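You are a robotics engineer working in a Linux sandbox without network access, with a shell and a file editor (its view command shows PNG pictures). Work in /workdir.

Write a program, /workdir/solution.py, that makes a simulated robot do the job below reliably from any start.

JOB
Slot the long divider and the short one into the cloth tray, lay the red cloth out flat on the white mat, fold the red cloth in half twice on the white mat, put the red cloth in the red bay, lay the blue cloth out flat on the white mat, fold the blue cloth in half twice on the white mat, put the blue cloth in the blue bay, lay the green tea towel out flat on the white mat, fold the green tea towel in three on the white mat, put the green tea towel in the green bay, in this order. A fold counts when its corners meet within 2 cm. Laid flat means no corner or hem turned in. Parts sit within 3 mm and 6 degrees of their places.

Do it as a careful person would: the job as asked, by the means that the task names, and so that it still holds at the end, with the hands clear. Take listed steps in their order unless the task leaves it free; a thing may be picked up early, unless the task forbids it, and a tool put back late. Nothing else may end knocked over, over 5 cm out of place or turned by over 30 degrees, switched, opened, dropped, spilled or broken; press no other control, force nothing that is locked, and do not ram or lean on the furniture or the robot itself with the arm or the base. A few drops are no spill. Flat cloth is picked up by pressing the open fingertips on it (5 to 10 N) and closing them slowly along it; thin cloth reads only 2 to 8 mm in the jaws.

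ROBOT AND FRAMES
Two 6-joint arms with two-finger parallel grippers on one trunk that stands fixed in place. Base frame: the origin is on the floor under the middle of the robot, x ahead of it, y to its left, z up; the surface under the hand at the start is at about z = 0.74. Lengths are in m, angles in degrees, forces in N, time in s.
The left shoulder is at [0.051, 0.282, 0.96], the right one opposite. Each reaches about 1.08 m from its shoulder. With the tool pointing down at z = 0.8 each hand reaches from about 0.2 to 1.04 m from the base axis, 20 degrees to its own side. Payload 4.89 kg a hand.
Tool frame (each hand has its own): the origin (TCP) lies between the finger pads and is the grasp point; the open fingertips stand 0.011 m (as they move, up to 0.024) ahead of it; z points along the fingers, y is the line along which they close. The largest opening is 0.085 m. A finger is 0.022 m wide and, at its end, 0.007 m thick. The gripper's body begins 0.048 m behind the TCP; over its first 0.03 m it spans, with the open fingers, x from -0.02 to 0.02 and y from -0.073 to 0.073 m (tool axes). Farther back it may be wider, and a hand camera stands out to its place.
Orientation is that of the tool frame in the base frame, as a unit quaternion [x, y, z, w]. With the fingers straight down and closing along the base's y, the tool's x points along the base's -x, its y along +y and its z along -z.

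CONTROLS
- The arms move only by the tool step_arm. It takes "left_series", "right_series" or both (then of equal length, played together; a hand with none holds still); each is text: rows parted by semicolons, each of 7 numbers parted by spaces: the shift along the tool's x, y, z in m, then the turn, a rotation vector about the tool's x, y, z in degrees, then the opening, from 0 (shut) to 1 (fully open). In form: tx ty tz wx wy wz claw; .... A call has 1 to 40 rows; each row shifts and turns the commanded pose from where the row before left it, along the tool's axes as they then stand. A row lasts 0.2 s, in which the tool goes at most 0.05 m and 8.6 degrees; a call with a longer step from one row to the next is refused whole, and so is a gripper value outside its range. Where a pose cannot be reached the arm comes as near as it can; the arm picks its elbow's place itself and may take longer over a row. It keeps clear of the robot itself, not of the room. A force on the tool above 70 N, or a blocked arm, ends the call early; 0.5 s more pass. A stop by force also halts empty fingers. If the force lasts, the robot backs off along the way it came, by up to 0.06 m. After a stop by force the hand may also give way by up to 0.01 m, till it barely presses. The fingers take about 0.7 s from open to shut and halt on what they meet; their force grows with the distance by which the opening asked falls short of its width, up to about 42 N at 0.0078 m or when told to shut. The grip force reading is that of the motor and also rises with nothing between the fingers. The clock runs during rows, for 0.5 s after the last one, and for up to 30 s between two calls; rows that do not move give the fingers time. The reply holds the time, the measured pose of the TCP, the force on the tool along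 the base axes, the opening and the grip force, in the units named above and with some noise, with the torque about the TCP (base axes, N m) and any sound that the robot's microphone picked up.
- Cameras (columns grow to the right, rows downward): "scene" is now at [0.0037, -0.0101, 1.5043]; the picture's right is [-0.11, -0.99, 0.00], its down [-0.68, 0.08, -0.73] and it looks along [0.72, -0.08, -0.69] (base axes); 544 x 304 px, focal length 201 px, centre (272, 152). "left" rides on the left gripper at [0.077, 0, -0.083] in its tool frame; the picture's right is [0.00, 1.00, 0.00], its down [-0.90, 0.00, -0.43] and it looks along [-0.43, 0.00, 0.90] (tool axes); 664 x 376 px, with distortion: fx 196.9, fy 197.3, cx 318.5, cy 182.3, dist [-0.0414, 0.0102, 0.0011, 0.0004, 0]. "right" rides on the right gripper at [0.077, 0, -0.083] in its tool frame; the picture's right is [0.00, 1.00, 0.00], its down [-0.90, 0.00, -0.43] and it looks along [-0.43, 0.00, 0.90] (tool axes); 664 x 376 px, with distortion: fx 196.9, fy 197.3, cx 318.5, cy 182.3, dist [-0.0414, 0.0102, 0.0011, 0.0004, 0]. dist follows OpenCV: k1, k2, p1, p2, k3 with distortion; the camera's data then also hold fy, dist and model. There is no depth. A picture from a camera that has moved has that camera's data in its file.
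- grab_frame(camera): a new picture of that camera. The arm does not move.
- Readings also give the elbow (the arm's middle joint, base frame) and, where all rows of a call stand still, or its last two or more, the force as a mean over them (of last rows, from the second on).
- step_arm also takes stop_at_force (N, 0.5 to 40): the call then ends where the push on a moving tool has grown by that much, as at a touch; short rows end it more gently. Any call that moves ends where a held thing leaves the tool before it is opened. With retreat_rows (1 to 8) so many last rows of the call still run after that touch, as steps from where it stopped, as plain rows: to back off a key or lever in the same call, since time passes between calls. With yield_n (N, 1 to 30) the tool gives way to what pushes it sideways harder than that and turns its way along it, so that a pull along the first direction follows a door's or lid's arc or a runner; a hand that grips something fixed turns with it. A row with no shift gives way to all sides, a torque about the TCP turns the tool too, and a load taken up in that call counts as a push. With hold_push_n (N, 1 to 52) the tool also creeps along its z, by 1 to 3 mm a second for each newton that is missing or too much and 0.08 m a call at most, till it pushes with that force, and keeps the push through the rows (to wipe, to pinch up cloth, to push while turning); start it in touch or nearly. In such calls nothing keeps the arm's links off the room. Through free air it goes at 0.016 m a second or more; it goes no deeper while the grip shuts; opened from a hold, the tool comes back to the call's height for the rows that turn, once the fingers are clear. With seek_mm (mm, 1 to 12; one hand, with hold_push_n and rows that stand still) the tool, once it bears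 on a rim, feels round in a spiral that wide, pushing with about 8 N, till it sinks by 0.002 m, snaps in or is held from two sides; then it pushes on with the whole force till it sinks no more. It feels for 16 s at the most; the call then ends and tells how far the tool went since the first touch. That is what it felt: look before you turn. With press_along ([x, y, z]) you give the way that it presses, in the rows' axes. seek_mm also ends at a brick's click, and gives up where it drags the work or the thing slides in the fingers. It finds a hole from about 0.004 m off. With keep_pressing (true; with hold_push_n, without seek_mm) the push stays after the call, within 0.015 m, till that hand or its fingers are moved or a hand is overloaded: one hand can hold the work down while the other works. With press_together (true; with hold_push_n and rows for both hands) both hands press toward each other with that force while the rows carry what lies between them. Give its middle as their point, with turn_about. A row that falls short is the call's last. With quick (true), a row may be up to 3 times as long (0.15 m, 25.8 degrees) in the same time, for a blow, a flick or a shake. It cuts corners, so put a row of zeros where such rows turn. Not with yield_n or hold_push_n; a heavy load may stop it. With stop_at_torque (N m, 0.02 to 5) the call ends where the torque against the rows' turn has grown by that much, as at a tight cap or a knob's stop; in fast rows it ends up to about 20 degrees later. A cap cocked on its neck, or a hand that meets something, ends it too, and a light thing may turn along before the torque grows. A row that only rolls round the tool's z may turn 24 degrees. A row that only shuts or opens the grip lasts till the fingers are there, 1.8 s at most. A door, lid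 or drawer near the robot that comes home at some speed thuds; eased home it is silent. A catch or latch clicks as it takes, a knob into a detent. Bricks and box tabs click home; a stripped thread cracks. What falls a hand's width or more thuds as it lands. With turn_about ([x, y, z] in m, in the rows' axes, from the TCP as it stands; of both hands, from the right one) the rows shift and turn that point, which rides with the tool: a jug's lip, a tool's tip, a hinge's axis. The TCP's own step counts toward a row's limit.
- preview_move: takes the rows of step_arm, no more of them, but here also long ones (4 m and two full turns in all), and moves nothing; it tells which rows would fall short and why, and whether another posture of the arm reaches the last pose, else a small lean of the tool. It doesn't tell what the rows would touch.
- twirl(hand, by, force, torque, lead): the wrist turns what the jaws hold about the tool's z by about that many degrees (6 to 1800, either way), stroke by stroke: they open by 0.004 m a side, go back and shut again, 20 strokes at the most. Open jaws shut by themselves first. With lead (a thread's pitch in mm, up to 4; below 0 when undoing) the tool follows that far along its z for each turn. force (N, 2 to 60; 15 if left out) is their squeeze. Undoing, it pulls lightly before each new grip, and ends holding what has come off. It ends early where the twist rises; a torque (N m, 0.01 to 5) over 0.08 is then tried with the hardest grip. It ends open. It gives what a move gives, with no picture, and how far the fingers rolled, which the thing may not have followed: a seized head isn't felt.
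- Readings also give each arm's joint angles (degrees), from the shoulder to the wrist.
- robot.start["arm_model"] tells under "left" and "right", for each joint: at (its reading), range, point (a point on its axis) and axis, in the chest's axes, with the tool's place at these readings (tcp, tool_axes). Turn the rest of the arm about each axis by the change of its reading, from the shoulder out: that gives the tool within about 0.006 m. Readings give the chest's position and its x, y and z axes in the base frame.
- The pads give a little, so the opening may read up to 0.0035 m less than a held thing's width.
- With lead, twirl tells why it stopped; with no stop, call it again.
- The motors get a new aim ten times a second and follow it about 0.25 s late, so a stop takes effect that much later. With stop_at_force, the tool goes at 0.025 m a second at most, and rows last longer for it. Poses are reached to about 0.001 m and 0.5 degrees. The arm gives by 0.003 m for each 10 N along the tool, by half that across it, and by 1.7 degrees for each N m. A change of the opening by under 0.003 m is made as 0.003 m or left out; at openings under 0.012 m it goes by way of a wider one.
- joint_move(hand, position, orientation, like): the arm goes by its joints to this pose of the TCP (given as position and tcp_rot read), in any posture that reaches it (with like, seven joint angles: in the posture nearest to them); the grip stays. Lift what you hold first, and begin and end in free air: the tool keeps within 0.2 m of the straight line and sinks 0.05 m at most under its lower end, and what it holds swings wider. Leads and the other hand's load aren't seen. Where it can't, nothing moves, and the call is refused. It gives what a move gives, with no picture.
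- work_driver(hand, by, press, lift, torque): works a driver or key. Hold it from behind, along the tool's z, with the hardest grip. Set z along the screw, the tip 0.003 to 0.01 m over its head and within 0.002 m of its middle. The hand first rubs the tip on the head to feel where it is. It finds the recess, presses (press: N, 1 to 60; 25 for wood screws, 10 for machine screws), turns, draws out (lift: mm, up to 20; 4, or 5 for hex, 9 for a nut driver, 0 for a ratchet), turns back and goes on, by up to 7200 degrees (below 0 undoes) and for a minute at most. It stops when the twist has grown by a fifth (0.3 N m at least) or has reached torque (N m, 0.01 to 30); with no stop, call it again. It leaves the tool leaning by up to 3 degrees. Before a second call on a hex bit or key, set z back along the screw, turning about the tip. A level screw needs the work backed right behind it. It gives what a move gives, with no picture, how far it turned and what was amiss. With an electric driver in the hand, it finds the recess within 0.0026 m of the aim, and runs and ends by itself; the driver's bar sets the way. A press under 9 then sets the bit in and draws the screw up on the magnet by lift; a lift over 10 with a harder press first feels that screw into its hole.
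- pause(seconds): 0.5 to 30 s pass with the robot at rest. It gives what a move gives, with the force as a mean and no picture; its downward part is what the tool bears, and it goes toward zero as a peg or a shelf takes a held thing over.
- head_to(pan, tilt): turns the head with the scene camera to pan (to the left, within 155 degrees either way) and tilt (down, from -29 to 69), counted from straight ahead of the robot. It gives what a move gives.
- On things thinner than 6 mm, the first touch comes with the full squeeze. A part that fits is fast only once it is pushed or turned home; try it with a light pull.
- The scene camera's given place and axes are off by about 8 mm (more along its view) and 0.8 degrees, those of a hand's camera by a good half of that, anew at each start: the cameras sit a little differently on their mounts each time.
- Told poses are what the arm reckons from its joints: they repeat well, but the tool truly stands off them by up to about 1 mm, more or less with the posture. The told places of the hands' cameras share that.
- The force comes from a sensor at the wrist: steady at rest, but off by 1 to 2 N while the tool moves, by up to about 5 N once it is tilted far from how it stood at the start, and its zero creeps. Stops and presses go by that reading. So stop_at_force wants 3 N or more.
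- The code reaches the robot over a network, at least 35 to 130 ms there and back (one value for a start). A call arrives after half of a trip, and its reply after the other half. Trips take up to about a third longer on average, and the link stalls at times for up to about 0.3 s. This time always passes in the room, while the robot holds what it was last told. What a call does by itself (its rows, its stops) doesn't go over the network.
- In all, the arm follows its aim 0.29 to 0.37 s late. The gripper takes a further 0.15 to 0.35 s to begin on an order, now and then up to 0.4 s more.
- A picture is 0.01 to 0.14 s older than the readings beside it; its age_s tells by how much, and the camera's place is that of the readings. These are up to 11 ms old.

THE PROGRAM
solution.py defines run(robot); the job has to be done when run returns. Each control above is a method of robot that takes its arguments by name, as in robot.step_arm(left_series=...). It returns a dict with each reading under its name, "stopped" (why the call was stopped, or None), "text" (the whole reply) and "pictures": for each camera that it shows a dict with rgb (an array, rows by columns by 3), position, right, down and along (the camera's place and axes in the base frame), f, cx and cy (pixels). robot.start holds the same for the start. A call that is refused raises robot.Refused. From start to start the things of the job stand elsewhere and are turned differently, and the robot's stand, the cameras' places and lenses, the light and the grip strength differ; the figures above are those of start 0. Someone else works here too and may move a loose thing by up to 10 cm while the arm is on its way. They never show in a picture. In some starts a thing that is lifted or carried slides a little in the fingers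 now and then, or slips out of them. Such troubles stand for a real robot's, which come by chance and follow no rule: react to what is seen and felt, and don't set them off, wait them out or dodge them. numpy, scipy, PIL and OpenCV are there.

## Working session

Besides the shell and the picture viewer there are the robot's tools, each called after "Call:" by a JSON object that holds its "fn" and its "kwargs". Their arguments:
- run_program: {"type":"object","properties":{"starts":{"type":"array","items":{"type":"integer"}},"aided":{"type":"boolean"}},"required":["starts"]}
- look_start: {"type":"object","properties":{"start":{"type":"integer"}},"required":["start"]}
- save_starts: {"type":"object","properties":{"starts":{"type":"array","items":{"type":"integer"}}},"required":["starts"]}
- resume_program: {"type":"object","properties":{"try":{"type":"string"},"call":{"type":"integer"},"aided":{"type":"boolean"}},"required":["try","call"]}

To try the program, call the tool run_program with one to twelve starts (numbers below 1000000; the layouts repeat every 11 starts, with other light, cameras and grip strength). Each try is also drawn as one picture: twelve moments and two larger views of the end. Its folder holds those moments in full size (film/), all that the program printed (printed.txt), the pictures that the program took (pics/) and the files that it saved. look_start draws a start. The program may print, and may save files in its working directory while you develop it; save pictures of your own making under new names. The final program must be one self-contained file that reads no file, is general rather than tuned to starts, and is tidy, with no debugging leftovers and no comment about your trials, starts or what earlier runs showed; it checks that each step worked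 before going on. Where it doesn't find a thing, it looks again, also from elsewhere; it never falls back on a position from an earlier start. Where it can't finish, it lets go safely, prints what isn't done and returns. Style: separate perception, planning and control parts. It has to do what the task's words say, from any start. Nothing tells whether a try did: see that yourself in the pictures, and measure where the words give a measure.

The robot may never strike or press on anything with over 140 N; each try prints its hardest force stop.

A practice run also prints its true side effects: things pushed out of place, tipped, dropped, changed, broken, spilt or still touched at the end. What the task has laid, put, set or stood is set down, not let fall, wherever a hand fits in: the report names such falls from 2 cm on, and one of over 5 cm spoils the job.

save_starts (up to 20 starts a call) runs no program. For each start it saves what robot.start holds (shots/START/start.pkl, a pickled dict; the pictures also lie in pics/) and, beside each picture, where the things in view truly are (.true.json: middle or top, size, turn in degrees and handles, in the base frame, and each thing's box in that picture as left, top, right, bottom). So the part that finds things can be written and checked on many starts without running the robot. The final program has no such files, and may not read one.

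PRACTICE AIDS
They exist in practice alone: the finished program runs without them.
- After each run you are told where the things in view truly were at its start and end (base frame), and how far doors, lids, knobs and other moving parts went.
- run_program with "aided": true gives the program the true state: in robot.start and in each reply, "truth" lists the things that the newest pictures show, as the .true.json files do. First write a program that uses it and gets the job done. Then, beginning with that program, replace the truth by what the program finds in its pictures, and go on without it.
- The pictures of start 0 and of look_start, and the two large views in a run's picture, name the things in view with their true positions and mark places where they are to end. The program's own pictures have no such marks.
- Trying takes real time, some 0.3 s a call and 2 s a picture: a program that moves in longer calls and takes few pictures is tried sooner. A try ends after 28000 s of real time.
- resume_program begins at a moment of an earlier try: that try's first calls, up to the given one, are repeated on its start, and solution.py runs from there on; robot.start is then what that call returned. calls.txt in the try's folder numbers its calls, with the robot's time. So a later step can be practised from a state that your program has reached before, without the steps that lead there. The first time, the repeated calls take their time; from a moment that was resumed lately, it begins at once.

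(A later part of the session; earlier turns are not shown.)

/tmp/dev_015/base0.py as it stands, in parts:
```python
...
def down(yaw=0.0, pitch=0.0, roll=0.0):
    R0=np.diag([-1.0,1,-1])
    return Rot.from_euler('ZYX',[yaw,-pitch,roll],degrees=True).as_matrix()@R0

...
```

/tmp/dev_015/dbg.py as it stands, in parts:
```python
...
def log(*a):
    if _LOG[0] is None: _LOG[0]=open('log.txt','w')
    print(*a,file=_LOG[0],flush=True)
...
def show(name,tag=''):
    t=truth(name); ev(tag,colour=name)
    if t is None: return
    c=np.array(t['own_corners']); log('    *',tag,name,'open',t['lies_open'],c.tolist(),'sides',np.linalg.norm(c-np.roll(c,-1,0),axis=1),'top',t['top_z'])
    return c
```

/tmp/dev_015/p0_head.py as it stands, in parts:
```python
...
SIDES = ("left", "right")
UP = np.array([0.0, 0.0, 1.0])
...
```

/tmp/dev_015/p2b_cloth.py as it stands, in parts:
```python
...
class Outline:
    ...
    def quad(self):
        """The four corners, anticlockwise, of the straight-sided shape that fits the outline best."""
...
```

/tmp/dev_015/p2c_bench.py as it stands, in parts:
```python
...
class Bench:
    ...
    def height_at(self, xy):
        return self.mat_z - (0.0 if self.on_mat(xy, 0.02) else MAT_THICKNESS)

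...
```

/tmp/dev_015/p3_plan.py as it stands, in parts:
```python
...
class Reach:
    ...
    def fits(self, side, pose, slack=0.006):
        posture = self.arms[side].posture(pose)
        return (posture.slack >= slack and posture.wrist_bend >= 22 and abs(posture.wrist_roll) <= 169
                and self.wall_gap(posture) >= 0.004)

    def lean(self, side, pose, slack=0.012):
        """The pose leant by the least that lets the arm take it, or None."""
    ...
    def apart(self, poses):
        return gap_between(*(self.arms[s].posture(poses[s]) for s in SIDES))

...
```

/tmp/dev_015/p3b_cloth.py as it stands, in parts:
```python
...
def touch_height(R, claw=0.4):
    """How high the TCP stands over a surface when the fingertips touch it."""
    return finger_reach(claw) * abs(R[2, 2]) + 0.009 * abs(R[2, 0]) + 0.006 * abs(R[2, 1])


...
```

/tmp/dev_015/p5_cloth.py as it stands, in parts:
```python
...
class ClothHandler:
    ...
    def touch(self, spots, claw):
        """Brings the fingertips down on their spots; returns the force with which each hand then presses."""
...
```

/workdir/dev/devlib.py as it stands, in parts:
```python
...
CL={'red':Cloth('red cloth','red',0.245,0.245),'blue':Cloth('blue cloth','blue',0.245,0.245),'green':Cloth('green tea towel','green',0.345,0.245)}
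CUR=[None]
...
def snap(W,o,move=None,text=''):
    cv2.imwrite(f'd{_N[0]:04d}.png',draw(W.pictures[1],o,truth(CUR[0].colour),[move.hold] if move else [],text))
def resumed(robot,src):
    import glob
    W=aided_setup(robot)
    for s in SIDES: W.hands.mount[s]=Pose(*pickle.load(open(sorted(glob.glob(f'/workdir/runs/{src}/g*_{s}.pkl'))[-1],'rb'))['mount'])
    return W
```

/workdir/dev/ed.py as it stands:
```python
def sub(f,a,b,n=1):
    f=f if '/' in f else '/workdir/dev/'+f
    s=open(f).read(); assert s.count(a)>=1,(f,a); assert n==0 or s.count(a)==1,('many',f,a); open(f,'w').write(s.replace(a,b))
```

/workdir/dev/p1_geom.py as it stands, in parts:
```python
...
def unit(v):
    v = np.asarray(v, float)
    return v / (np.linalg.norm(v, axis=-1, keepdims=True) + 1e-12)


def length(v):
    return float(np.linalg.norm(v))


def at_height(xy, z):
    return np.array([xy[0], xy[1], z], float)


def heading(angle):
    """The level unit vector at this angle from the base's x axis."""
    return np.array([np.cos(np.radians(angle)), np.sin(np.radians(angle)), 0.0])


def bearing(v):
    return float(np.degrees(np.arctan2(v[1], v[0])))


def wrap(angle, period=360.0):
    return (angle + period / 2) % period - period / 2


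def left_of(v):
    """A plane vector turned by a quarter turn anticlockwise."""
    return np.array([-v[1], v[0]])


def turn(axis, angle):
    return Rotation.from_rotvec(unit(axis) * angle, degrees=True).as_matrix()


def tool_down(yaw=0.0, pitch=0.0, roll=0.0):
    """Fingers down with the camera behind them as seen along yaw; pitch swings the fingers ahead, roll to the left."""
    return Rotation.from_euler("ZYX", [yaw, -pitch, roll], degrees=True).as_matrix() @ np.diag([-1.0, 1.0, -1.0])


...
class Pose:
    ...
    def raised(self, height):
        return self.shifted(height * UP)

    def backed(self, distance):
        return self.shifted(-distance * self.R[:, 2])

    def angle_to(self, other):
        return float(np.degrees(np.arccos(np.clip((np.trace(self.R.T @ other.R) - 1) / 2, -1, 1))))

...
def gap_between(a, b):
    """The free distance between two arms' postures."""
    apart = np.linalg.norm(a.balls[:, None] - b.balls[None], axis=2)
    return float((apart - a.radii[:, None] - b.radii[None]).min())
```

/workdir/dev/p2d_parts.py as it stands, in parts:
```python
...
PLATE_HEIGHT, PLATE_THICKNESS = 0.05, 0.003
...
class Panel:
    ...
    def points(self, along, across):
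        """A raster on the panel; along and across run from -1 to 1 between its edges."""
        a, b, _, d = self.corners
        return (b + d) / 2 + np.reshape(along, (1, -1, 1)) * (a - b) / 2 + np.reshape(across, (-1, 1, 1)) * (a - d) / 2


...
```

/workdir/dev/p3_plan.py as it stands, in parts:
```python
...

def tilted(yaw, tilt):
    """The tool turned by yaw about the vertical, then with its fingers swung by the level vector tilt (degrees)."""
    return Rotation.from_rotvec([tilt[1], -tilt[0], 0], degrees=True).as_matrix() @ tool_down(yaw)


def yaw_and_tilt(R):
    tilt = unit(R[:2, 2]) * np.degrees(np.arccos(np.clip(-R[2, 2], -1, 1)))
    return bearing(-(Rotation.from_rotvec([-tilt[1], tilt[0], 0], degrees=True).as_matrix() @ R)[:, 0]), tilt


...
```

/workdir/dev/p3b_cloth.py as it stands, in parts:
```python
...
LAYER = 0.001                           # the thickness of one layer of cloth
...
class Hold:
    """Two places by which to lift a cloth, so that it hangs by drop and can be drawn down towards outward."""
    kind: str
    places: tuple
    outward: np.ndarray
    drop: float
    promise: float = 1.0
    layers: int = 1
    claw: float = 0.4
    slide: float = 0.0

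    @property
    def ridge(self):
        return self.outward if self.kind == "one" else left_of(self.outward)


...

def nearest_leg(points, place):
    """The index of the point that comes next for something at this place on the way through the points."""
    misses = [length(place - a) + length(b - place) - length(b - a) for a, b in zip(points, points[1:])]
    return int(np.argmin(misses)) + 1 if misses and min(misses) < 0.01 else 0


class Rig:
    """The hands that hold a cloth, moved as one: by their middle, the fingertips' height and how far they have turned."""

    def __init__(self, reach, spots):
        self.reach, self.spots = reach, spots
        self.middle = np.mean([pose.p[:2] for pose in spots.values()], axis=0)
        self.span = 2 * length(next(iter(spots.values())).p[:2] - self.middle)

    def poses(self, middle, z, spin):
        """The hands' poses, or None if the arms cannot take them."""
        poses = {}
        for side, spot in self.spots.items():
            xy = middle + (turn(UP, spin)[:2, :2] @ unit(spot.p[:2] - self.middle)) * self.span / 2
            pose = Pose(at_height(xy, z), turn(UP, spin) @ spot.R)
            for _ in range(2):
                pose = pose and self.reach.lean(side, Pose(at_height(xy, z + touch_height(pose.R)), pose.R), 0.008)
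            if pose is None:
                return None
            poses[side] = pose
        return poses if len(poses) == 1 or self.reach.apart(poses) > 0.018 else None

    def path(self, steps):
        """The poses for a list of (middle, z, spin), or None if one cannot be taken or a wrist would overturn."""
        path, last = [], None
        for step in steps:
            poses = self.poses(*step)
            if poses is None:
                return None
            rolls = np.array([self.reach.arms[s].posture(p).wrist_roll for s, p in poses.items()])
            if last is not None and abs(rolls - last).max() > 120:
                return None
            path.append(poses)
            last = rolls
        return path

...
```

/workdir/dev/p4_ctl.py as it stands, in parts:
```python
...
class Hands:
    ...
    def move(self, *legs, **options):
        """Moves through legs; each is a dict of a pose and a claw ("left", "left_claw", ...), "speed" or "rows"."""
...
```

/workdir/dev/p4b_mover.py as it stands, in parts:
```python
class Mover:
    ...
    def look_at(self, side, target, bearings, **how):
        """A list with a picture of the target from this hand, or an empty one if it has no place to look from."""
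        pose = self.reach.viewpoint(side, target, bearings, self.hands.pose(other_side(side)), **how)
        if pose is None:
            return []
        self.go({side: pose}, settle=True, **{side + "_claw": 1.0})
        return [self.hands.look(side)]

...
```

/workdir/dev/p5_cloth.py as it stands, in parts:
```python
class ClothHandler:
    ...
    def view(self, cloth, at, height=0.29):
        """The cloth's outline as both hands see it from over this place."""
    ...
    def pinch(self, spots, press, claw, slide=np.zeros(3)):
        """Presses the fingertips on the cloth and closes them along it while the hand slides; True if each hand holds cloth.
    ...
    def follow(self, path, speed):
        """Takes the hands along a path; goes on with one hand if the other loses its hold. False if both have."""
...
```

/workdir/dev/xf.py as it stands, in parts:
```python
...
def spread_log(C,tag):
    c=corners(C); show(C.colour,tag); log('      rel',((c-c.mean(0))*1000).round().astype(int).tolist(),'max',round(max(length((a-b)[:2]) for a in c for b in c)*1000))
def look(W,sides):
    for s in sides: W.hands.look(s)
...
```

View /tmp/b.png

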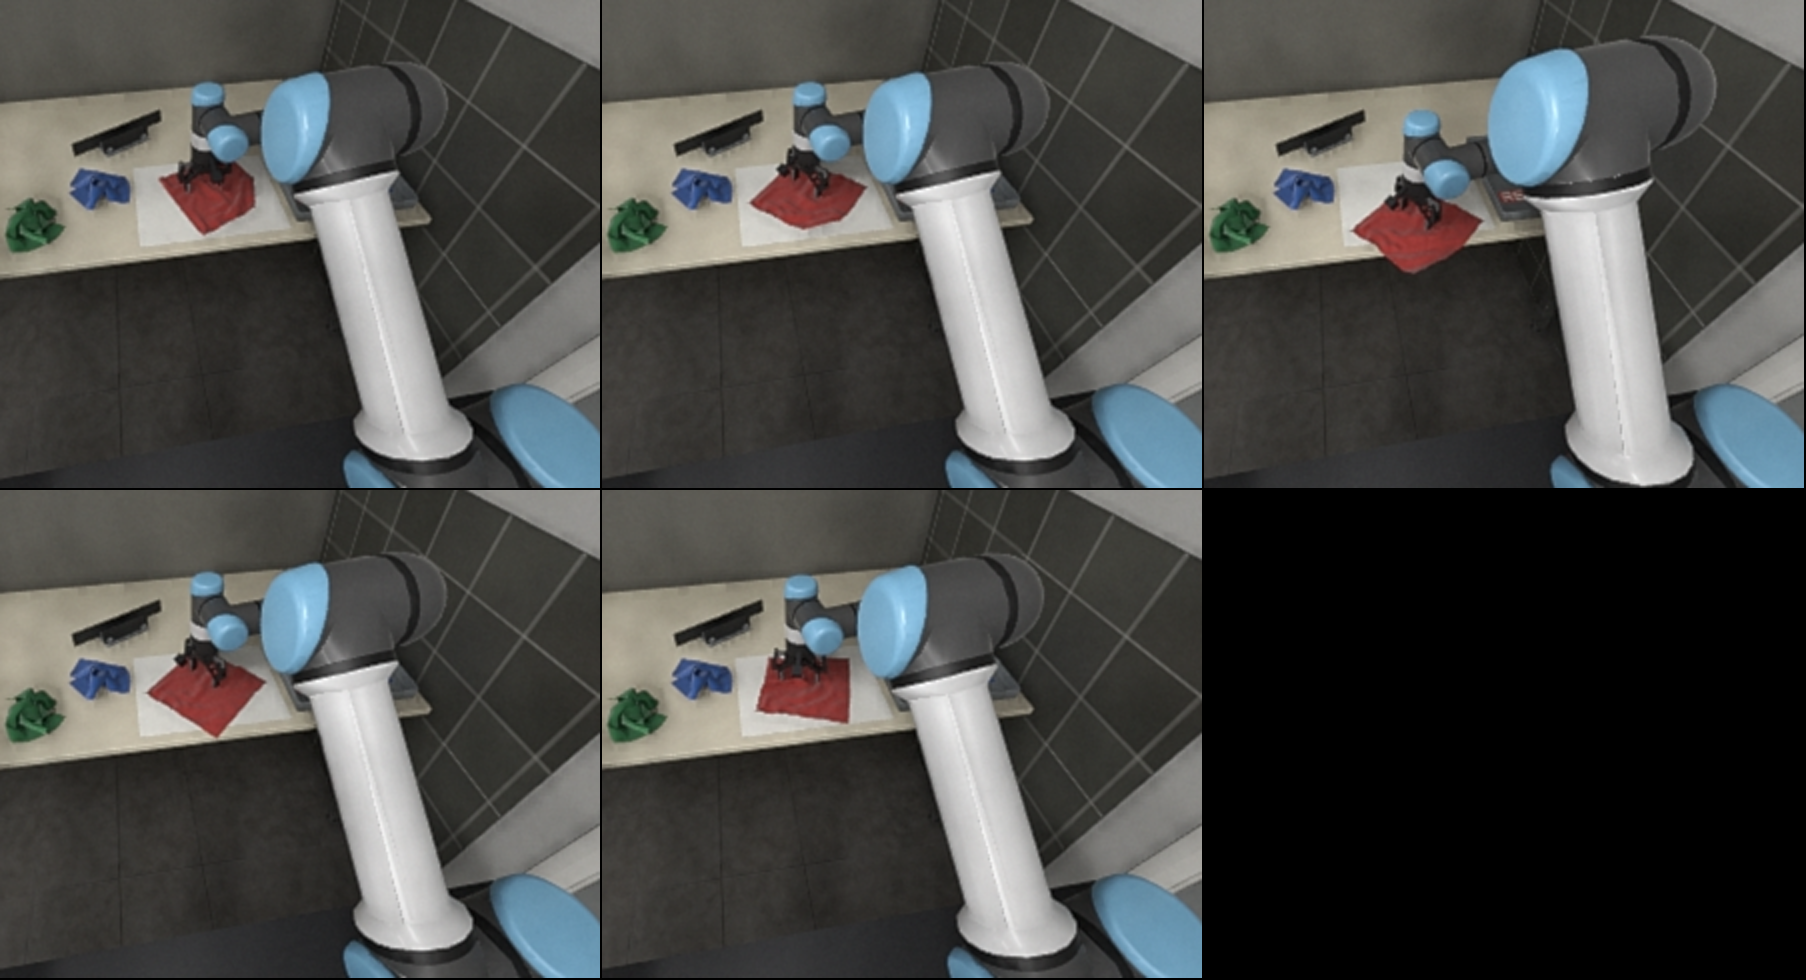

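```bash
cd /workdir; sed -n 1,125p dev/p2d_parts.py; sed -n 1,95p dev/p4c_parts.py
```

```text
# --- Tray and dividers ---------------------------------------------------------------

PLATE_HEIGHT, PLATE_THICKNESS = 0.05, 0.003
TRAY_FLOOR, TRAY_RIM, STAND_FLOOR = 0.004, 0.035, 0.006     # heights over the table
TRAY_HALF = 0.16            # from the tray's middle to its walls
LABEL_SIZE = (0.040, 0.110)
BAYS = {"red": (-0.0775, 0.08), "blue": (-0.0775, -0.08), "green": (0.0815, 0.0)}   # a label lies in each bay's middle


@dataclass
class Panel:
    """A flat rectangle of a thing, by its corners in the thing's own frame; its colour may also be "dark"."""
    corners: np.ndarray
    colour: str
    thickness: float = 0.0

    def points(self, along, across):
        """A raster on the panel; along and across run from -1 to 1 between its edges."""
        a, b, _, d = self.corners
        return (b + d) / 2 + np.reshape(along, (1, -1, 1)) * (a - b) / 2 + np.reshape(across, (-1, 1, 1)) * (a - d) / 2


@dataclass
class Divider:
    """A plate whose x runs along it and whose z is up; seat is its place in the frame of the tray's floor."""
    name: str
    length: float
    seat: Pose

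    @property
    def panel(self):
        signs = np.array([[1, 0, 1], [-1, 0, 1], [-1, 0, -1], [1, 0, -1]])
        return Panel(signs * [self.length / 2, 0, PLATE_HEIGHT / 2], "dark", PLATE_THICKNESS)


DIVIDERS = (Divider("long divider", 0.314, Pose(np.array([0.004, 0, 0.025]), turn(UP, 90))),
            Divider("short divider", 0.158, Pose(np.array([-0.0773, 0, 0.025]), np.eye(3))))


def label(colour):
    signs = np.array([[1, 1, 0], [-1, 1, 0], [-1, -1, 0], [1, -1, 0]])
    return Panel(at_height(BAYS[colour], 0) + signs * at_height(LABEL_SIZE, 0) / 2, colour)


def clear_of_fingers(picture):
    """The part of a hand's picture that its own open fingers leave free, whatever it shows."""
    rows, columns = np.indices(picture.rgb.shape[:2])
    aside, down = abs(columns - picture.centre[0]) / picture.focal[0], (rows - picture.centre[1]) / picture.focal[1]
    return (down < 0.08) | ((down < 0.58) & ((aside < 0.18 + 0.5 * down) | (aside > 0.5 + 1.2 * down)))


def shade(picture):
    """How far each pixel is from black; a tint counts as brightness."""
    rgb = cv2.GaussianBlur(picture.rgb, (0, 0), 0.6)
    return np.where(clear_of_fingers(picture), 2.5 * rgb.max(axis=2) - 1.5 * rgb.min(axis=2) + 4, np.nan)


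def likeness(picture, panel, pose):
    """An image that is near 1 where the picture shows the panel's colour, less elsewhere and nan where it is hidden."""
    if panel.colour != "dark":
        return np.where(clear_of_fingers(picture), np.clip(colour_score(picture.rgb, panel.colour) / 3.5, 0, 1), np.nan)
    levels = shade(picture)
    face = picture.sample(levels, pose @ panel.points(np.linspace(-0.8, 0.8, 25), np.linspace(-0.7, 0.7, 7)), np.nan)
    return 1.5 - 0.5 * levels / (np.nanpercentile(face, 40) if np.isfinite(face).any() else np.nan)


def sight_edge(picture, image, a, b, centre, search):
    """Rays to where the image falls off going outward over the edge from a to b, and how many places were in view."""
    along = unit(b - a)
    spots = a + np.arange(0.007, length(b - a) - 0.006, 0.006)[:, None] * along
    outward = unit(np.cross(along, spots - picture.pose.p))
    outward *= np.sign(outward[0] @ (a - centre))
    step = length(centre - picture.pose.p) / picture.focal[0] / 3
    count = int(search / step) + 10
    points = spots[:, None] + outward[:, None] * (np.arange(-count, count + 1) * step)[None, :, None]
    profiles = np.mean([picture.sample(image, points + shift * along, np.nan) for shift in (-0.002, 0, 0.002)], axis=0)
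    falls = -ndimage.gaussian_filter1d(profiles, 2.0, axis=1, order=1)
    found, shown = [], np.isfinite(profiles[:, count - 7:count + 8]).all(axis=1)
    for k in np.flatnonzero(shown):
        profile, fall = profiles[k], np.nan_to_num(falls[k])
        inside, outside = np.fmax(np.roll(profile, 6), np.roll(profile, 9)), np.roll(profile, -6)
        fits = (inside > 0.55) & (inside - outside > 0.14) & (fall > np.maximum(np.roll(fall, 1), 0)) & (fall >= np.roll(fall, -1))
        fits[:9] = fits[-9:] = False
        if fits.any():
            index = int(np.argmax(fits * fall / (1 + (np.arange(len(fall)) / count - 1) ** 2)))
            found.append(unit(spots[k] + outward[k] * (peak_near(fall, index) - count) * step - picture.pose.p))
    return np.array(found), int(shown.sum())


def fit_pose(pictures, panels, pose, spread, searches=(0.012, 0.006, 0.003, 0.002)):
    """Moves a thing's pose until its panels' edges meet those in the pictures.

    spread tells how far it may shift along and turn about its own axes. Returns the pose and, for each edge,
    the share of its places in view that agree, which is nan where no picture shows it.
    """
    edges = [(panel, k) for panel in panels for k in range(4)]
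    spread, x = np.r_[spread, 0.0005], np.zeros(7)       # the last number is how far blur swells the panels

    def moved(x):
        return pose @ small_pose(x * spread)

    def placed(edge, x):
        panel, k = edges[edge]
        corners = moved(x) @ panel.corners
        return corners[k], corners[(k + 1) % 4], corners.mean(axis=0), panel

    def misses(sighting, x):
        edge, eye, rays = sighting
        a, b, centre, panel = placed(edge, x)
        outward = unit(np.cross(b - a, rays))
        outward *= np.sign(outward[0] @ (a - centre))
        return outward @ (a - eye) + x[6] * spread[6] + panel.thickness / 2 * abs(outward @ unit(np.cross(b - a, centre - a)))

    for search in searches:
        sightings, shown = [], np.zeros(len(edges))
        for picture, (number, panel) in itertools.product(pictures, enumerate(panels)):
            image = likeness(picture, panel, moved(x))
            for edge in range(4 * number, 4 * number + 4):
                rays, count = sight_edge(picture, image, *placed(edge, x)[:3], search + panel.thickness / 2)
                shown[edge] += count
                sightings += [(edge, picture.pose.p, rays)] * (len(rays) > 0)
        if not sightings:
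            return pose, np.where(shown > 2, 0.0, np.nan)


class DividerHandler:
    """Finds the dividers, picks them up, passes them to the right hand and slots them into the tray."""

    def __init__(self, hands, mover, bench):
        self.hands, self.mover, self.bench = hands, mover, bench
        self.reach = mover.reach
        self.planner = DividerPlanner(self.reach, bench)
        self.tray = Pose(at_height(bench.mat + turn(UP, bench.yaw)[:2, :2] @ [0.03, -0.37], TABLE_Z), turn(UP, bench.yaw))
        self.grip = None            # how the divider in work is held
        self.last_seen = {}         # where each divider was when a hand last had it
        self.stands = []            # where dividers stood in a stand, which looks much like one lying down

    def note(self, tag, *things):
        pass

    def look_at_face(self, side, pose, askew=0.0, **how):
        facing = wrap(bearing(pose.R[:, 0]) + 90, 180)
        return self.mover.look_at(side, pose.p, [facing + askew + k for k in (0, 15, -15, 30, -30, 50, -50)], **how)

    def look_at_tray(self, colours, bearings=(-35, 40)):
        """Updates the tray's pose from the labels of these colours; returns the pictures."""
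        pictures = []
        for yaw, distance in [(yaw, 0.24) for yaw in bearings] + [(0, 0.36), (70, 0.3), (-70, 0.3)]:
            pictures += self.mover.look_at("right", self.tray.p, [yaw, yaw - 15, yaw + 15], distance=distance, steepness=72)
            tray = len(pictures) >= len(bearings) and find_tray(pictures, self.tray, colours)
            if tray:
                self.tray = tray
                return pictures
        raise Setback("the tray was not found")

    def search(self, divider, middle, lying):
        """The pose of a divider near a place, seen first from afar and then from close by, or None."""
        side = SIDES[bool(lying and middle[1] < self.bench.mat[1] + 0.05)]
        self.mover.rest(other_side(side))
        pictures = [p for yaw in (-25, 20) for p in self.mover.look_at(side, middle, [yaw, yaw - 20, yaw + 20], distance=0.4,
                                                                       steepness=65 if lying else 50)]
        tried = list(self.stands) if lying else []
        for rough, _ in pictures and find_divider(pictures, divider, middle, 0.25, lying):
            if all(length((rough.p - place)[:2]) > 0.05 for place in tried):
                tried.append(rough.p)
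                close = self.look_at_face(side, rough, 20, steepness=42) + self.look_at_face(side, rough, -20, steepness=80 if lying else 66)
                for pose, sure in close and find_divider(close, divider, rough.p, 0.12, lying):
                    if sure and 0.58 < pose.p[0] < 1.2 and abs(pose.p[1] - self.bench.mat[1]) < 0.52:
                        return ribs_down(close, divider, pose) if lying else pose
        return None

    def locate(self, divider):
        """The pose of a divider that is in no hand."""
        places = [(self.bench.mat + shift, False) for shift in ([0.27, 0.25], [0.24, 0.33], [0.3, 0.1], [0.05, 0.0])]
        if divider.name in self.last_seen:
            near = self.last_seen[divider.name][:2]
            if length(near - self.tray.p[:2]) < TRAY_HALF and self.seated(divider):
                return self.tray @ divider.seat
            places = [(near + shift, lying) for shift in ([0, 0], [0.04, 0.08]) for lying in (False, True)] + places[:1]
        for middle, lying in places:
            pose = self.search(divider, at_height(middle, TABLE_Z), lying)
            if pose:
                return pose
        raise Setback(f"the {divider.name} was not found")

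    def has_hold(self, grip):
        low, high = (0.04, 0.055) if grip.on_edges else (0.0008, 0.006)
        return low < self.hands.opening(grip.side) < high

    def held_pose(self):
        return self.hands.pose(self.grip.side) @ self.grip.tool.inverse()

    def check_hold(self, divider):
        self.last_seen[divider.name] = self.held_pose().p
        if not self.has_hold(self.grip):
            raise Setback(f"the {self.grip.side} hand does not hold the {divider.name}")

    def close_on(self, divider, grip, seen, held):
        """Brings the open fingers over the top edge of a divider that is seen at one pose and shuts them for holding it at another."""
        hands, side, tool = self.hands, grip.side, held @ grip.tool
        claw = side + "_claw"
        self.mover.go({side: tool.backed(0.07)}, settle=True, **{claw: 1.0})
        if not top_edge_shows(hands.look(side), divider, seen):
            raise Setback(f"the {divider.name} is no longer where it was")
        hands.move({claw: 0.36}, {side: tool.backed(0.034)}, dict(rows=2))
        if hands.move({side: tool.backed(-0.002)}, stop_at_force=5):
            hands.move({side: tool.backed(0.07)})
            raise Setback(f"the fingers met something on their way to the {divider.name}")
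        hands.move({side: tool, claw: 0.15, "rows": 5}, dict(rows=3))
        self.note("half shut", divider, held)
        hands.move({claw: 0.0})
        self.note("shut", divider, held)

    def carry(self, divider, tools, speed=0.14):
        stopped = self.hands.move(*[{self.grip.side: tool, "speed": speed} for tool in tools], dict(rows=2))
        self.check_hold(divider)
        if stopped:
            raise Setback(f"carrying the {divider.name} was cut short: {stopped}")
```

```bash
cd /workdir; sed -n 125,165p dev/p2d_parts.py; sed -n 225,271p dev/p4c_parts.py; cat dev/fake2.py | head -90
```

```text
            return pose, np.where(shown > 2, 0.0, np.nan)
        x = optimize.least_squares(lambda x: np.concatenate([misses(s, x) / (search / 4) for s in sightings] + [x]),
                                   x, loss="soft_l1", max_nfev=25).x
    agree = np.zeros(len(edges))
    for sighting in sightings:
        agree[sighting[0]] += (abs(misses(sighting, x)) < 0.9 * searches[-1]).sum()
    return moved(x), np.where(shown > 2, agree / np.maximum(shown, 1), np.nan)


def best_matches(layers, grid, shapes, yaws, count=1):
    """(place, yaw) of the best matches of a pattern on a grid; shapes gives its weights, a function of x and y, for each layer."""
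    cells, found = Grid((0.0, 0.0), 60.5 * grid.cell, grid.cell).points(0.0)[..., :2] + grid.cell / 2, []
    for yaw in yaws:
        x, y = np.moveaxis(cells @ turn(UP, yaw)[:2, :2], -1, 0)
        score = sum(cv2.filter2D(layer.astype(np.float32), -1, shape(x, y).astype(np.float32), borderType=cv2.BORDER_CONSTANT)
                    for layer, shape in zip(layers, shapes))
        for _ in range(count):
            _, top, _, pixel = cv2.minMaxLoc(score)
            found.append((top, grid.to_world(pixel), yaw))
            cv2.circle(score, pixel, int(0.015 / grid.cell), -1.0, -1)
    matches = []
    for _, place, yaw in sorted(found, key=lambda match: -match[0]):
        if all(length(place - other) > 0.015 or abs(wrap(yaw - was, 180)) > 12 for other, was in matches):
            matches.append((place, yaw))
    return matches[:count]


def evenly(mask):
    return mask / max(mask.sum(), 1)


def find_tray(pictures, near, colours):
    """The pose of the tray's floor from the labels of these colours, or None."""
    grid, z = Grid(near.p, 0.27, 0.003), TABLE_Z + TRAY_FLOOR
    layers = [np.clip(colour_map(pictures, colour, grid, z)[0], 0, 2) for colour in colours]

    def shape(middle):
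        def weights(x, y):
            beyond = np.maximum(abs(x - middle[0]) - LABEL_SIZE[0] / 2, abs(y - middle[1]) - LABEL_SIZE[1] / 2)
            return evenly(beyond < 0) - evenly((beyond > 0) & (beyond < 0.015))
        return weights
        pose = self.held_pose()
        if length(pose.p - self.planner.meeting) > 0.13 or abs(pose.R[0, 1]) < 0.85:
            self.mover.rest(other_side(self.grip.side))
            self.carry(divider, self.planner.to_mat(self.grip, pose))

    def advance(self, divider):
        """Takes the next step with a divider; returns whether it is now in its slots."""
        if self.grip is None:
            pose = self.locate(divider)
            self.note("located", divider, pose)
            (self.pick_standing if abs(pose.R[2, 2]) > 0.8 else self.pick_lying)(divider, pose)
        elif not self.grip.suits_slotting():
            self.hand_over(divider)
        else:
            self.show(divider)
            self.measure(divider)
            if self.grip.suits_slotting():
                self.insert(divider)
                return self.seated(divider)
        return False

    def put_down(self):
        """Sets a divider that is still held down on the mat."""
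        if self.grip:
            hands, side = self.hands, self.grip.side
            self.mover.rest(other_side(side))
            hands.move(*[{side: tool, "speed": 0.14} for tool in self.planner.to_mat(self.grip, self.held_pose())])
            hands.move({side: hands.pose(side).raised(TABLE_Z - CARRY_Z)}, stop_at_force=4)
            hands.move({side + "_claw": 1.0}, {side: hands.pose(side).backed(0.08)})
            self.grip = None

    def slot(self, divider):
        """Slots one divider into the tray."""
        troubles = [f"the {divider.name} is not seen in its slots"]
        self.look_at_tray(list(BAYS), (0, 80, -80))
        for _ in range(18):
            try:
                if self.advance(divider):
                    return
            except Setback as setback:
                troubles.append(str(setback))
                self.note("setback", divider, self.tray, setback)
                self.regroup()
                if troubles.count(str(setback)) == 4:
                    break
        self.put_down()
        raise Setback(troubles[-1])
# kinematic stand-in with a ray-cast picture: python3 dev/fake2.py START [flat]
import sys,os,pickle,glob,json,types,numpy as np,cv2
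m=types.ModuleType('sol'); sys.modules['sol']=m
os.makedirs('/tmp/fk',exist_ok=True); os.chdir('/tmp/fk')
exec(compile(open('/workdir/solution.py').read(),'/workdir/solution.py','exec'),m.__dict__)
globals().update({k:getattr(m,k) for k in 'Pose Rotation turn UP Picture at_height bearing length BAYS'.split()})
class Fake:
    class Refused(Exception): pass
    def __init__(s,i):
        s.start=pickle.load(open(f'/workdir/shots/{i}/start.pkl','rb')); s.st={k:v for k,v in s.start.items() if k!='pictures'}; s.T={}
        for f in glob.glob(f'/workdir/shots/{i}/pics/*.true.json'):
            d=json.load(open(f)); d=d if isinstance(d,list) else d.get('things',d)
            for t in d: s.T[t['name']]=t
        s.mat=np.array(s.T['white mat']['top']); s.plates={n:Pose(np.array(s.T[n]['centre']),turn(UP,s.T[n]['yaw'])) for n in ('long divider','short divider')}; s.held={}
        s.mount={}; s.rays={}
        for h in ('left','right'):
            d=s.start['pictures'][h]; p=Picture(d); s.mount[h]=s.pose(h).inverse()@p.told
            v,u=np.indices(d['rgb'].shape[:2]); s.rays[h]=p.rays(np.dstack([u,v]))@p.pose.R
        s.st.update(stopped=None,text=''); s.up(); s.start['truth']=s.st['truth']
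        s.cloths=getattr(m,'FAKE_CLOTHS',lambda s:[])
    def pose(s,h): return Pose(np.array(s.st[h+'_position']),Rotation.from_quat(s.st[h+'_tcp_rot']).as_matrix())
    def up(s):
        for n,p in s.plates.items(): s.T[n].update(centre=p.p.round(4).tolist(),yaw=bearing(p.R[:,0]))
        s.st['truth']=list(s.T.values())
    def step_arm(s,**k):
        for h in ('left','right'):
            if h+'_series' not in k: continue
            P=s.pose(h); rows=k[h+'_series'].split(';'); assert len(rows)<=40; q=3 if k.get('quick') else 1
            for r in rows:
                v=np.array(r.split(),float); assert np.linalg.norm(v[:3])<=0.05*q and np.linalg.norm(v[3:6])<=8.6*q,v
                P=P@m.small_pose(v)
                if v[6]>0.05:
                    o=s.held.pop(h,None)
                    if o and s.plates[o[0]].p[2]>0.8 and not any(x[0]==o[0] for x in s.held.values()):
                        p=s.plates[o[0]]; s.plates[o[0]]=Pose(at_height(p.p,0.745),turn(UP,bearing(p.R[:,0])+20)@turn([1,0,0],90))
                elif h not in s.held:
                    for n,p in s.plates.items():
                        b=p.inverse()@(P@[0,0,0.012])
                        if abs(P.R[:,1]@p.R[:,2])>0.9 and abs(b[1])<0.02 and abs(b[2])<0.01: s.held[h]=(n,P.inverse()@p)
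                        elif abs(b[1])<0.012 and abs(b[2])<0.03 and abs(b[0])<s.T[n]['size'][0]/2:
                            y=P.R[:,1]*np.sign(P.R[:,1]@p.R[:,1]); R=Rotation.align_vectors([y],[p.R[:,1]])[0].as_matrix()@p.R
                            s.held[h]=(n,P.inverse()@Pose(P@[0,0,0.012]-R@(b*[1,0,1]),R))
                if h in s.held:
                    n,g=s.held[h]
                    if (P@g).p[2]<0.769 and n=='x': break
                    s.plates[n]=P@g
            s.st.update({h+'_position':P.p.round(4).tolist(),h+'_tcp_rot':Rotation.from_matrix(P.R).as_quat().tolist(),h+'_opening':max(0.05 if h in s.held and abs(s.held[h][1].R[1,2])>0.9 else 0.002 if h in s.held else 0,round(v[6]*0.085,4)),h+'_force':[0,0,round(max(0,0.7665-P.p[2])*3300,1)]})
        s.st['clock']=round(s.st['clock']+0.2*len(rows)+0.5,1); s.up()
        return dict(s.st)
    def pause(s,**k): return dict(s.st)
    head_to=pause
    def grab_frame(s,camera):
        d=dict(s.start['pictures'][camera])
        if camera!='scene':
            C=s.pose(camera)@s.mount[camera]; r=s.rays[camera]@C.R.T; im=np.zeros(r.shape,np.float32)+(190,182,160)
            def on(z): return (C.p+r*((z-C.p[2])/np.minimum(r[...,2:],-1e-3)))[...,:2]
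            im[(abs(on(0.742)-s.mat[:2])<(0.145,0.19)).all(-1)]=205
            t=on(0.744)-s.mat[:2]-[0.03,-0.37]; im[(abs(t)<0.16).all(-1)]=(125,130,135)
            for c,col in (('red',(200,60,60)),('blue',(50,100,190)),('green',(60,160,90))): im[(abs(t-BAYS[c])<(0.02,0.055)).all(-1)]=col
            for col,poly in s.cloths(s):
                t=on(0.745); im[np.all([(t-a)@m.left_of(b-a)>0 for a,b in zip(poly,np.roll(poly,-1,0))],axis=0)]={'red':(170,50,50),'blue':(40,70,150),'green':(50,130,70)}[col]
            for n,p in s.plates.items():
                o=p.inverse()@C.p; e=r@p.R+1e-12; h=np.array([s.T[n]['size'][0]/2,0.0015,0.025]); a,b=(-h-o)/e,(h-o)/e
                hit=(np.minimum(a,b).max(-1)<np.maximum(a,b).min(-1))&(np.maximum(a,b).min(-1)>0); im[hit]=50
                q=o+e*np.minimum(a,b).max(-1)[...,None]
                if n[0]=='l': im[hit&(abs(q[...,0])<0.003)&(q[...,2]<0.005)]=25
            d.update(rgb=cv2.GaussianBlur(im,(0,0),0.7).astype(np.uint8),position=C.p,right=C.R[:,0],down=C.R[:,1],along=C.R[:,2])
        return dict(pictures={camera:d},truth=s.st['truth'],text='')
m.run(Fake(int(sys.argv[1])))
```

```bash
cd /workdir; cp dev/p3b_cloth.py dev/old_p3b.py; cp dev/p5_cloth.py dev/old_p5.py
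python3 - <<'E'
s=open('dev/p3b_cloth.py').read()
head=s[:s.index('def nearest_leg')]
head=head.replace('''    claw: float = 0.4
    slide: float = 0.0
''','''    claw: float = 0.45
    slide: float = 0.015
    press: float = 5.0
''')
open('dev/p3b_cloth.py','w').write(head.rstrip()+'\n')
open('dev/p3c_moves.py','w').write('''

def nearest_leg(points, place):
    """The index of the point that comes next for something at this place on the way through the points."""
    misses = [length(place - a) + length(b - place) - length(b - a) for a, b in zip(points, points[1:])]
    return int(np.argmin(misses)) + 1 if misses and min(misses) < 0.01 else 0


@dataclass
class Step:
    """Where the hands that hold a cloth are: their middle, the fingertips' height, how far they have turned and swung."""
    middle: np.ndarray
    z: float
    spin: float = 0.0
    tilt: tuple = (0.0, 0.0)


@dataclass
class Course:
    """The steps up to where a cloth hangs and the steps down from there."""
    cost: float
    rise: list
    fall: list


@dataclass
class Move:
    """A hold with the poses in which the hands pinch it and the course along which they take it."""
    hold: Hold
    rig: "Rig"
    course: Course
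    cost: float


class Rig:
    """The hands that hold a cloth, moved as one."""

    def __init__(self, reach, spots):
        self.reach, self.spots = reach, spots
        self.middle = np.mean([pose.p[:2] for pose in spots.values()], axis=0)

    def attitude(self, side, step):
        return swung(step.tilt) @ turn(UP, step.spin) @ self.spots[side].R

    def poses(self, step):
        """The hands' poses, leant where they must be, or None if the arms cannot take them."""
        poses = {}
        for side, spot in self.spots.items():
            xy = step.middle + turn(UP, step.spin)[:2, :2] @ (spot.p[:2] - self.middle)
            pose = Pose(at_height(xy, step.z), self.attitude(side, step))
            for _ in range(2):
                pose = pose and self.reach.lean(side, Pose(at_height(xy, step.z + touch_height(pose.R)), pose.R), 0.008)
            if pose is None:
                return None
            poses[side] = pose
        return poses if len(poses) == 1 or self.reach.apart(poses) > 0.018 else None

    def path(self, steps):
        """The poses for a list of steps, or None if one cannot be taken or a wrist would overturn."""
        path, last = [], None
        for step in steps:
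            poses = self.poses(step)
            if poses is None:
                return None
            rolls = np.array([self.reach.arms[s].posture(p).wrist_roll for s, p in poses.items()])
            if last is not None and abs(rolls - last).max() > 120:
                return None
            path.append(poses)
            last = rolls
        return path


def carried(start, goal, z, spin):
    """Steps at one height from one place to another while turning."""
    count = max(2, int(abs(spin) / 20) + 1, int(length(goal - start) / 0.08) + 1)
    return [Step(start + (goal - start) * k / count, z, spin * k / count) for k in range(1, count + 1)]


class ClothPlanner:
    """Chooses how the hands pinch a hold and along which course they take it."""

    def __init__(self, reach, bench):
        self.reach, self.bench = reach, bench

    def pinch_poses(self, side, place, hold):
        """(cost, pose, posture) for pinching up the ridge of a hold at one of its places, the best first."""
        found, z = [], self.bench.height_at(place) + LAYER * (hold.layers - 1)
        skews = (0,) if hold.kind in ("crease", "stack") else (0, 12, -12, 24, -24)
        for skew, flip, pitch in itertools.product(skews, (0, 180), (0, 10, -10, 20, -20, 30, -30, 40, -40)):
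            R = tool_down(bearing(hold.ridge) + skew + flip, pitch)
            pose = Pose(at_height(place, z + touch_height(R, hold.claw)), R)
            if self.reach.fits(side, pose) and self.reach.fits(side, pose.backed(0.05)):
                posture = self.reach.arms[side].posture(pose)
                found.append(((skew / 25) ** 2 + (pitch / 35) ** 2 + (posture.wrist_roll / 400) ** 2, pose, posture))
        return sorted(found, key=lambda option: option[0])

    def pinch_choices(self, hold, sides):
        """(cost, poses, wrist rolls) for the given hands at the places of a hold, the best first."""
        places = dict(zip(sides, hold.places))
        options = [self.pinch_poses(side, place, hold)[:36] for side, place in places.items()]
        choices = []
        for both in itertools.product(*options):
            if len(both) == 1 or gap_between(both[0][2], both[1][2]) > 0.025:
                choices.append((sum(o[0] for o in both), dict(zip(places, (o[1] for o in both))),
                                np.array([o[2].wrist_roll for o in both])))
        return sorted(choices, key=lambda choice: choice[0])

    def fit(self, hold, courses, tries=3, leeway=50.0):
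        """The cheapest Move along one of these courses, or None; leaning a hand by leeway at the end costs 1."""
        best = None
        for sides in itertools.permutations(SIDES, len(hold.places)):
            choices = self.pinch_choices(hold, sides)
            for course in sorted(courses, key=lambda course: course.cost):
                last = course.fall[-1]
                for pinch_cost, spots, _ in [c for c in choices if abs(c[2] + last.spin).max() < 175][:tries]:
                    if best and course.cost + pinch_cost >= best.cost:
                        break
                    rig = Rig(self.reach, spots)
                    path = rig.path(course.fall[::-1]) and rig.path(course.rise + course.fall)
                    if path:
                        leaning = max(p.angle_to(Pose(p.p, rig.attitude(s, last))) for s, p in path[-1].items())
                        total = course.cost + pinch_cost + (leaning / leeway) ** 2
                        if best is None or total < best.cost:
                            best = Move(hold, rig, course, total)
        return best

    def halving(self, hold, centre):
        """Courses that lift a cloth by a crease through its middle and drape it so that it lies round this centre."""
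        z, middle, hang = self.bench.mat_z, np.mean(hold.places, axis=0), hold.drop
        for sign, roll in itertools.product((1, -1), (50, 35)):
            ahead = sign * hold.outward
            end = centre + ahead * hang / 2
            start = end - ahead * (hang + 0.05)
            rise = [Step(middle, z + hang + 0.025)] + carried(middle, start, z + hang + 0.025, 0.0)
            fall = [Step(start + ahead * run, z + height, 0.0, -ahead * roll * share) for run, height, share in
                    ((0.015, hang - 0.003, 0.3), (0.095, hang - 0.04, 0.6), (hang + 0.05, 0.008, 1.0))]
            yield Course((50 - roll) / 15, rise, fall)

    def pleating(self, hold):
        """Courses that lift a crease a third of the way along a cloth and lay it on the far hem, which stays down."""
        z, middle, ahead, free = self.bench.mat_z, np.mean(hold.places, axis=0), hold.outward, hold.drop
        for roll in (50, 35):
            steps = [Step(middle + ahead * (2 * free * run + 0.024 * np.sin(np.radians(roll * share))),
                          z + free * height, 0.0, -ahead * roll * share)
                     for run, height, share in ((0.04, 0.2, 0), (0.2, 0.6, 0), (0.42, 0.86, 0.2), (0.6, 0.82, 0.4),
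                                                (0.8, 0.54, 0.7), (0.94, 0.26, 0.9), (1.0, 0.08, 1))]
            yield Course((50 - roll) / 15, steps[:-1], steps[-1:])

    def stowing(self, hold, bay, draws):
        """Courses that hang a folded cloth over the rim of a bay and draw it in along one of these bearings."""
        z, middle, hang = bay.p[2], hold.places[0], hold.drop
        top = z + PLATE_HEIGHT + hang + 0.03
        for draw in draws:
            spin, ahead = wrap(bearing(bay.R[:, 0]) + draw - bearing(hold.outward)), heading(bearing(bay.R[:, 0]) + draw)[:2]
            end = bay.p[:2] + ahead * (hang / 2 - 0.008)
            start = end - ahead * (hang + 0.05)
            over = middle - hold.outward * min(hang / 2, 0.06)
            for spin in (spin, spin - np.sign(spin) * 360):
                rise = [Step(middle + (over - middle) * k ** 2, z + (top - z) * k) for k in (0.15, 0.5, 1.0)]
                fall = [Step(start + ahead * run, z + height, spin) for run, height in
                        ((0.0, hang + 0.02), (0.07, hang - 0.004), (hang + 0.027, 0.066), (hang + 0.05, 0.011))]
                yield Course((spin / 200) ** 2, rise + carried(over, start, top, spin), fall)

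    def sliding(self, place, along, steps):
        """(side, poses) for a hand that presses its open fingertips down at a place and goes through the steps, or None."""
        z, options = self.bench.mat_z + touch_height(tool_down(), 1.0), []
        for side, flip in itertools.product(SIDES, (90, -90)):
            poses = [Pose(at_height(step.middle, z), tool_down(along + flip + step.spin)) for step in [Step(place, z)] + steps]
            rolls = np.array([self.reach.arms[side].posture(pose).wrist_roll for pose in poses])
            if all(self.reach.fits(side, pose) for pose in poses) and abs(np.diff(rolls)).max() < 120:
                options.append((abs(rolls).max() / 600 + length(place - self.reach.arms[side].base[:2]), side, poses))
        return min(options, key=lambda option: option[0])[1:] if options else None
''')
exec(open('/workdir/dev/ed.py').read())
sub('dev/p3_plan.py','''def tilted(yaw, tilt):
    """The tool turned by yaw about the vertical, then with its fingers swung by the level vector tilt (degrees)."""
    return Rotation.from_rotvec([tilt[1], -tilt[0], 0], degrees=True).as_matrix() @ tool_down(yaw)
''','''def swung(tilt):
    """The turn that swings fingers which point down by the level vector tilt (degrees)."""
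    return Rotation.from_rotvec([tilt[1], -tilt[0], 0], degrees=True).as_matrix()


def tilted(yaw, tilt):
    return swung(tilt) @ tool_down(yaw)
''')
sub('dev/p3_plan.py',"return bearing(-(Rotation.from_rotvec([-tilt[1], tilt[0], 0], degrees=True).as_matrix() @ R)[:, 0]), tilt","return bearing(-(swung(-tilt) @ R)[:, 0]), tilt")
E
cat dev/ed.py dev/build.sh
cat > dev/x14.py <<'E'
def do_slide(W,C,at,along,steps,press=6.0):
    H=W.hands; side,poses=W.planner.sliding(at,along,steps)
    W.mover.touch({side:poses[0]},1.0); z=H.pose(side).p[2]
    H.move(*[{side:Pose(at_height(p.p,z),p.R),'speed':0.1} for p in poses[1:]],dict(rows=1),hold_push_n=press)
    H.move({side:H.pose(side).raised(0.05)})
def twist(W,C,o,spin,to,along=None):
    q=o.quad(); c=q.mean(0); a=bearing(max((q[1]-q[0],q[2]-q[1]),key=length)) if along is None else along
    do_slide(W,C,c,a,carried(c,to,0,spin)); o=W.view(C,W.bench.mat); snap(W,o,None,f'tw{spin:.0f}'); show(C.colour,'twisted'); return o
def longdir(o):
    q=o.quad(); return bearing(max((q[1]-q[0]+q[2]-q[3],q[2]-q[1]+q[3]-q[0]),key=length))
def rolled_release(W,S):
    H=W.hands
    H.move({s+'_claw':0.15 for s in S},dict({s:H.pose(s).backed(0.035).raised(0.004) for s in S},speed=0.1),{s:H.pose(s).backed(0.04).raised(0.07) for s in S})
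def zfold(W,C,o):
    H=W.hands; q=o.quad(); moves=[]
    for k in range(4):
        a0,a1,b1,b0=np.roll(q,-k,0)
        if length(a1-a0)<length(b0-a0):
            e=(a0+(b0-a0)/3,a1+(b1-a1)/3); u=unit(e[1]-e[0])
            h=Hold('crease',(e[0]+0.018*u,e[1]-0.018*u),left_of(u),length(b0+b1-a0-a1)/6-0.016,claw=0.4,slide=0,press=6)
            m=W.planner.fit(h,list(W.planner.pleating(h)),tries=12); log('zplan',m and m.cost)
            if m: moves.append(m)
    m=min(moves,key=lambda m:m.cost); S=m.rig.spots; snap(W,o,m,'z')
    W.pinch(S,m.hold.press,m.hold.claw); H.look('scene'); show(C.colour,'pinched')
    for i,st in enumerate(m.course.rise+m.course.fall):
        H.move(dict(m.rig.poses(st),speed=0.1))
        if i in (2,4,5,6):
            for s in S: H.look(s)
            log('   step',i,st.middle); show(C.colour,'z')
    rolled_release(W,S); o=W.view(C,W.bench.mat); snap(W,o,None,'zdone'); show(C.colour,'zdone'); return o
def run(robot):
  try:
    W=resumed(robot,'013_start15'); H=W.hands; C=CUR[0]=CL['green']; show('green','start'); mat=W.bench.mat
    o=W.view(C,mat); snap(W,o,None,'start')
    o=twist(W,C,o,wrap(90-longdir(o),180),mat)
    if abs(wrap(90-longdir(o),180))>4 or length(o.centre-mat)>0.01: o=twist(W,C,o,wrap(90-longdir(o),180),mat)
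    o=zfold(W,C,o)
    q=o.quad(); mids=(q+np.roll(q,-1,0))/2; e=mids[np.argmin(mids[:,0])]; out=unit(e-q.mean(0))
    bay=Pose(at_height(mat+[0.03+0.0815,-0.37],0.744),np.eye(3))
    h=Hold('stack',(e-0.032*out,),out,0.245-0.045,layers=3,claw=0.5,slide=0,press=10)
    m=W.planner.fit(h,list(W.planner.stowing(h,bay,(90,-90))),tries=18,leeway=10); S=m.rig.spots; log('stow',m.cost,m.course.fall[-1],list(S))
    W.pinch(S,h.press,h.claw); look(W,S); show(C.colour,'pinched')
    W.follow(m.rig.path(m.course.rise[:3]),0.12); H.look('scene'); H.look('left'); spread_log(C,'hang')
    W.follow(m.rig.path(m.course.rise[3:]+m.course.fall),0.12); look(W,S); spread_log(C,'laid')
    H.move({'right_claw':0.35},dict(rows=1),{'right':H.pose('right').raised(0.1)})
    W.mover.look_at('right',bay.p,[0,30,-30],steepness=75); spread_log(C,'stowed')
  except Exception: log(traceback.format_exc())
  log('real',time.time()-_T0)
def FAKE_CLOTHS(s):
    c=s.mat[:2]+np.array([[1,1],[-1,1],[-1,-1],[1,-1]])*[0.1225,0.1725]
    s.T['green tea towel'].update(own_corners=np.c_[c,[0.743]*4].tolist())
    return [('green',c)]
E
dev/build.sh dev/dbg.py dev/draw.py dev/devlib.py dev/xf.py dev/x14.py; python3 dev/fake2.py 4; grep -v "^\[" /tmp/fk/log.txt | cut -c1-200
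```

```text
def sub(f,a,b,n=1):
    f=f if '/' in f else '/workdir/dev/'+f
    s=open(f).read(); assert s.count(a)>=1,(f,a); assert n==0 or s.count(a)==1,('many',f,a); open(f,'w').write(s.replace(a,b))
#!/bin/bash
# usage: build.sh [extra files]; the parts first, then the extras
cd /workdir; cat dev/p[0-9]*.py "$@" > solution.py; python3 -m py_compile solution.py && wc -l solution.py
2105 solution.py
    * start green open 0.3 [[0.723, 0.518, 0.741], [0.706, 0.408, 0.741], [0.713, 0.331, 0.745], [0.593, 0.381, 0.741]] sides [0.111 0.077 0.13  0.189] top 0.787
    * twisted green open 0.3 [[0.8625, 0.1425, 0.743], [0.6174999999999999, 0.1425, 0.743], [0.6174999999999999, -0.20249999999999999, 0.743], [0.8625, -0.20249999999999999, 0.743]] sides [0.245 0.345
zplan 0.414699647954812
zplan 0.14461608188818273
    * pinched green open 0.3 [[0.8625, 0.1425, 0.743], [0.6174999999999999, 0.1425, 0.743], [0.6174999999999999, -0.20249999999999999, 0.743], [0.8625, -0.20249999999999999, 0.743]] sides [0.245 0.345
   step 2 [ 0.738 -0.057]
    * z green open 0.3 [[0.8625, 0.1425, 0.743], [0.6174999999999999, 0.1425, 0.743], [0.6174999999999999, -0.20249999999999999, 0.743], [0.8625, -0.20249999999999999, 0.743]] sides [0.245 0.345 0.245
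   step 4 [ 0.738 -0.142]
    * z green open 0.3 [[0.8625, 0.1425, 0.743], [0.6174999999999999, 0.1425, 0.743], [0.6174999999999999, -0.20249999999999999, 0.743], [0.8625, -0.20249999999999999, 0.743]] sides [0.245 0.345 0.245
   step 5 [ 0.738 -0.172]
    * z green open 0.3 [[0.8625, 0.1425, 0.743], [0.6174999999999999, 0.1425, 0.743], [0.6174999999999999, -0.20249999999999999, 0.743], [0.8625, -0.20249999999999999, 0.743]] sides [0.245 0.345 0.245
   step 6 [ 0.738 -0.186]
    * z green open 0.3 [[0.8625, 0.1425, 0.743], [0.6174999999999999, 0.1425, 0.743], [0.6174999999999999, -0.20249999999999999, 0.743], [0.8625, -0.20249999999999999, 0.743]] sides [0.245 0.345 0.245
    * zdone green open 0.3 [[0.8625, 0.1425, 0.743], [0.6174999999999999, 0.1425, 0.743], [0.6174999999999999, -0.20249999999999999, 0.743], [0.8625, -0.20249999999999999, 0.743]] sides [0.245 0.345 0
stow 0.23088499817676306 Step(middle=array([ 0.852, -0.308]), z=np.float64(0.755), spin=-90.02994022654559, tilt=(0.0, 0.0)) ['right']
    * pinched green open 0.3 [[0.8625, 0.1425, 0.743], [0.6174999999999999, 0.1425, 0.743], [0.6174999999999999, -0.20249999999999999, 0.743], [0.8625, -0.20249999999999999, 0.743]] sides [0.245 0.345
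    * hang green open 0.3 [[0.8625, 0.1425, 0.743], [0.6174999999999999, 0.1425, 0.743], [0.6174999999999999, -0.20249999999999999, 0.743], [0.8625, -0.20249999999999999, 0.743]] sides [0.245 0.345 0.
      rel [[123, 172, 0], [-123, 172, 0], [-123, -172, 0], [123, -172, 0]] max 423
    * laid green open 0.3 [[0.8625, 0.1425, 0.743], [0.6174999999999999, 0.1425, 0.743], [0.6174999999999999, -0.20249999999999999, 0.743], [0.8625, -0.20249999999999999, 0.743]] sides [0.245 0.345 0.
      rel [[123, 172, 0], [-123, 172, 0], [-123, -172, 0], [123, -172, 0]] max 423
    * stowed green open 0.3 [[0.8625, 0.1425, 0.743], [0.6174999999999999, 0.1425, 0.743], [0.6174999999999999, -0.20249999999999999, 0.743], [0.8625, -0.20249999999999999, 0.743]] sides [0.245 0.345 
      rel [[123, 172, 0], [-123, 172, 0], [-123, -172, 0], [123, -172, 0]] max 423
real 5.651973009109497
```

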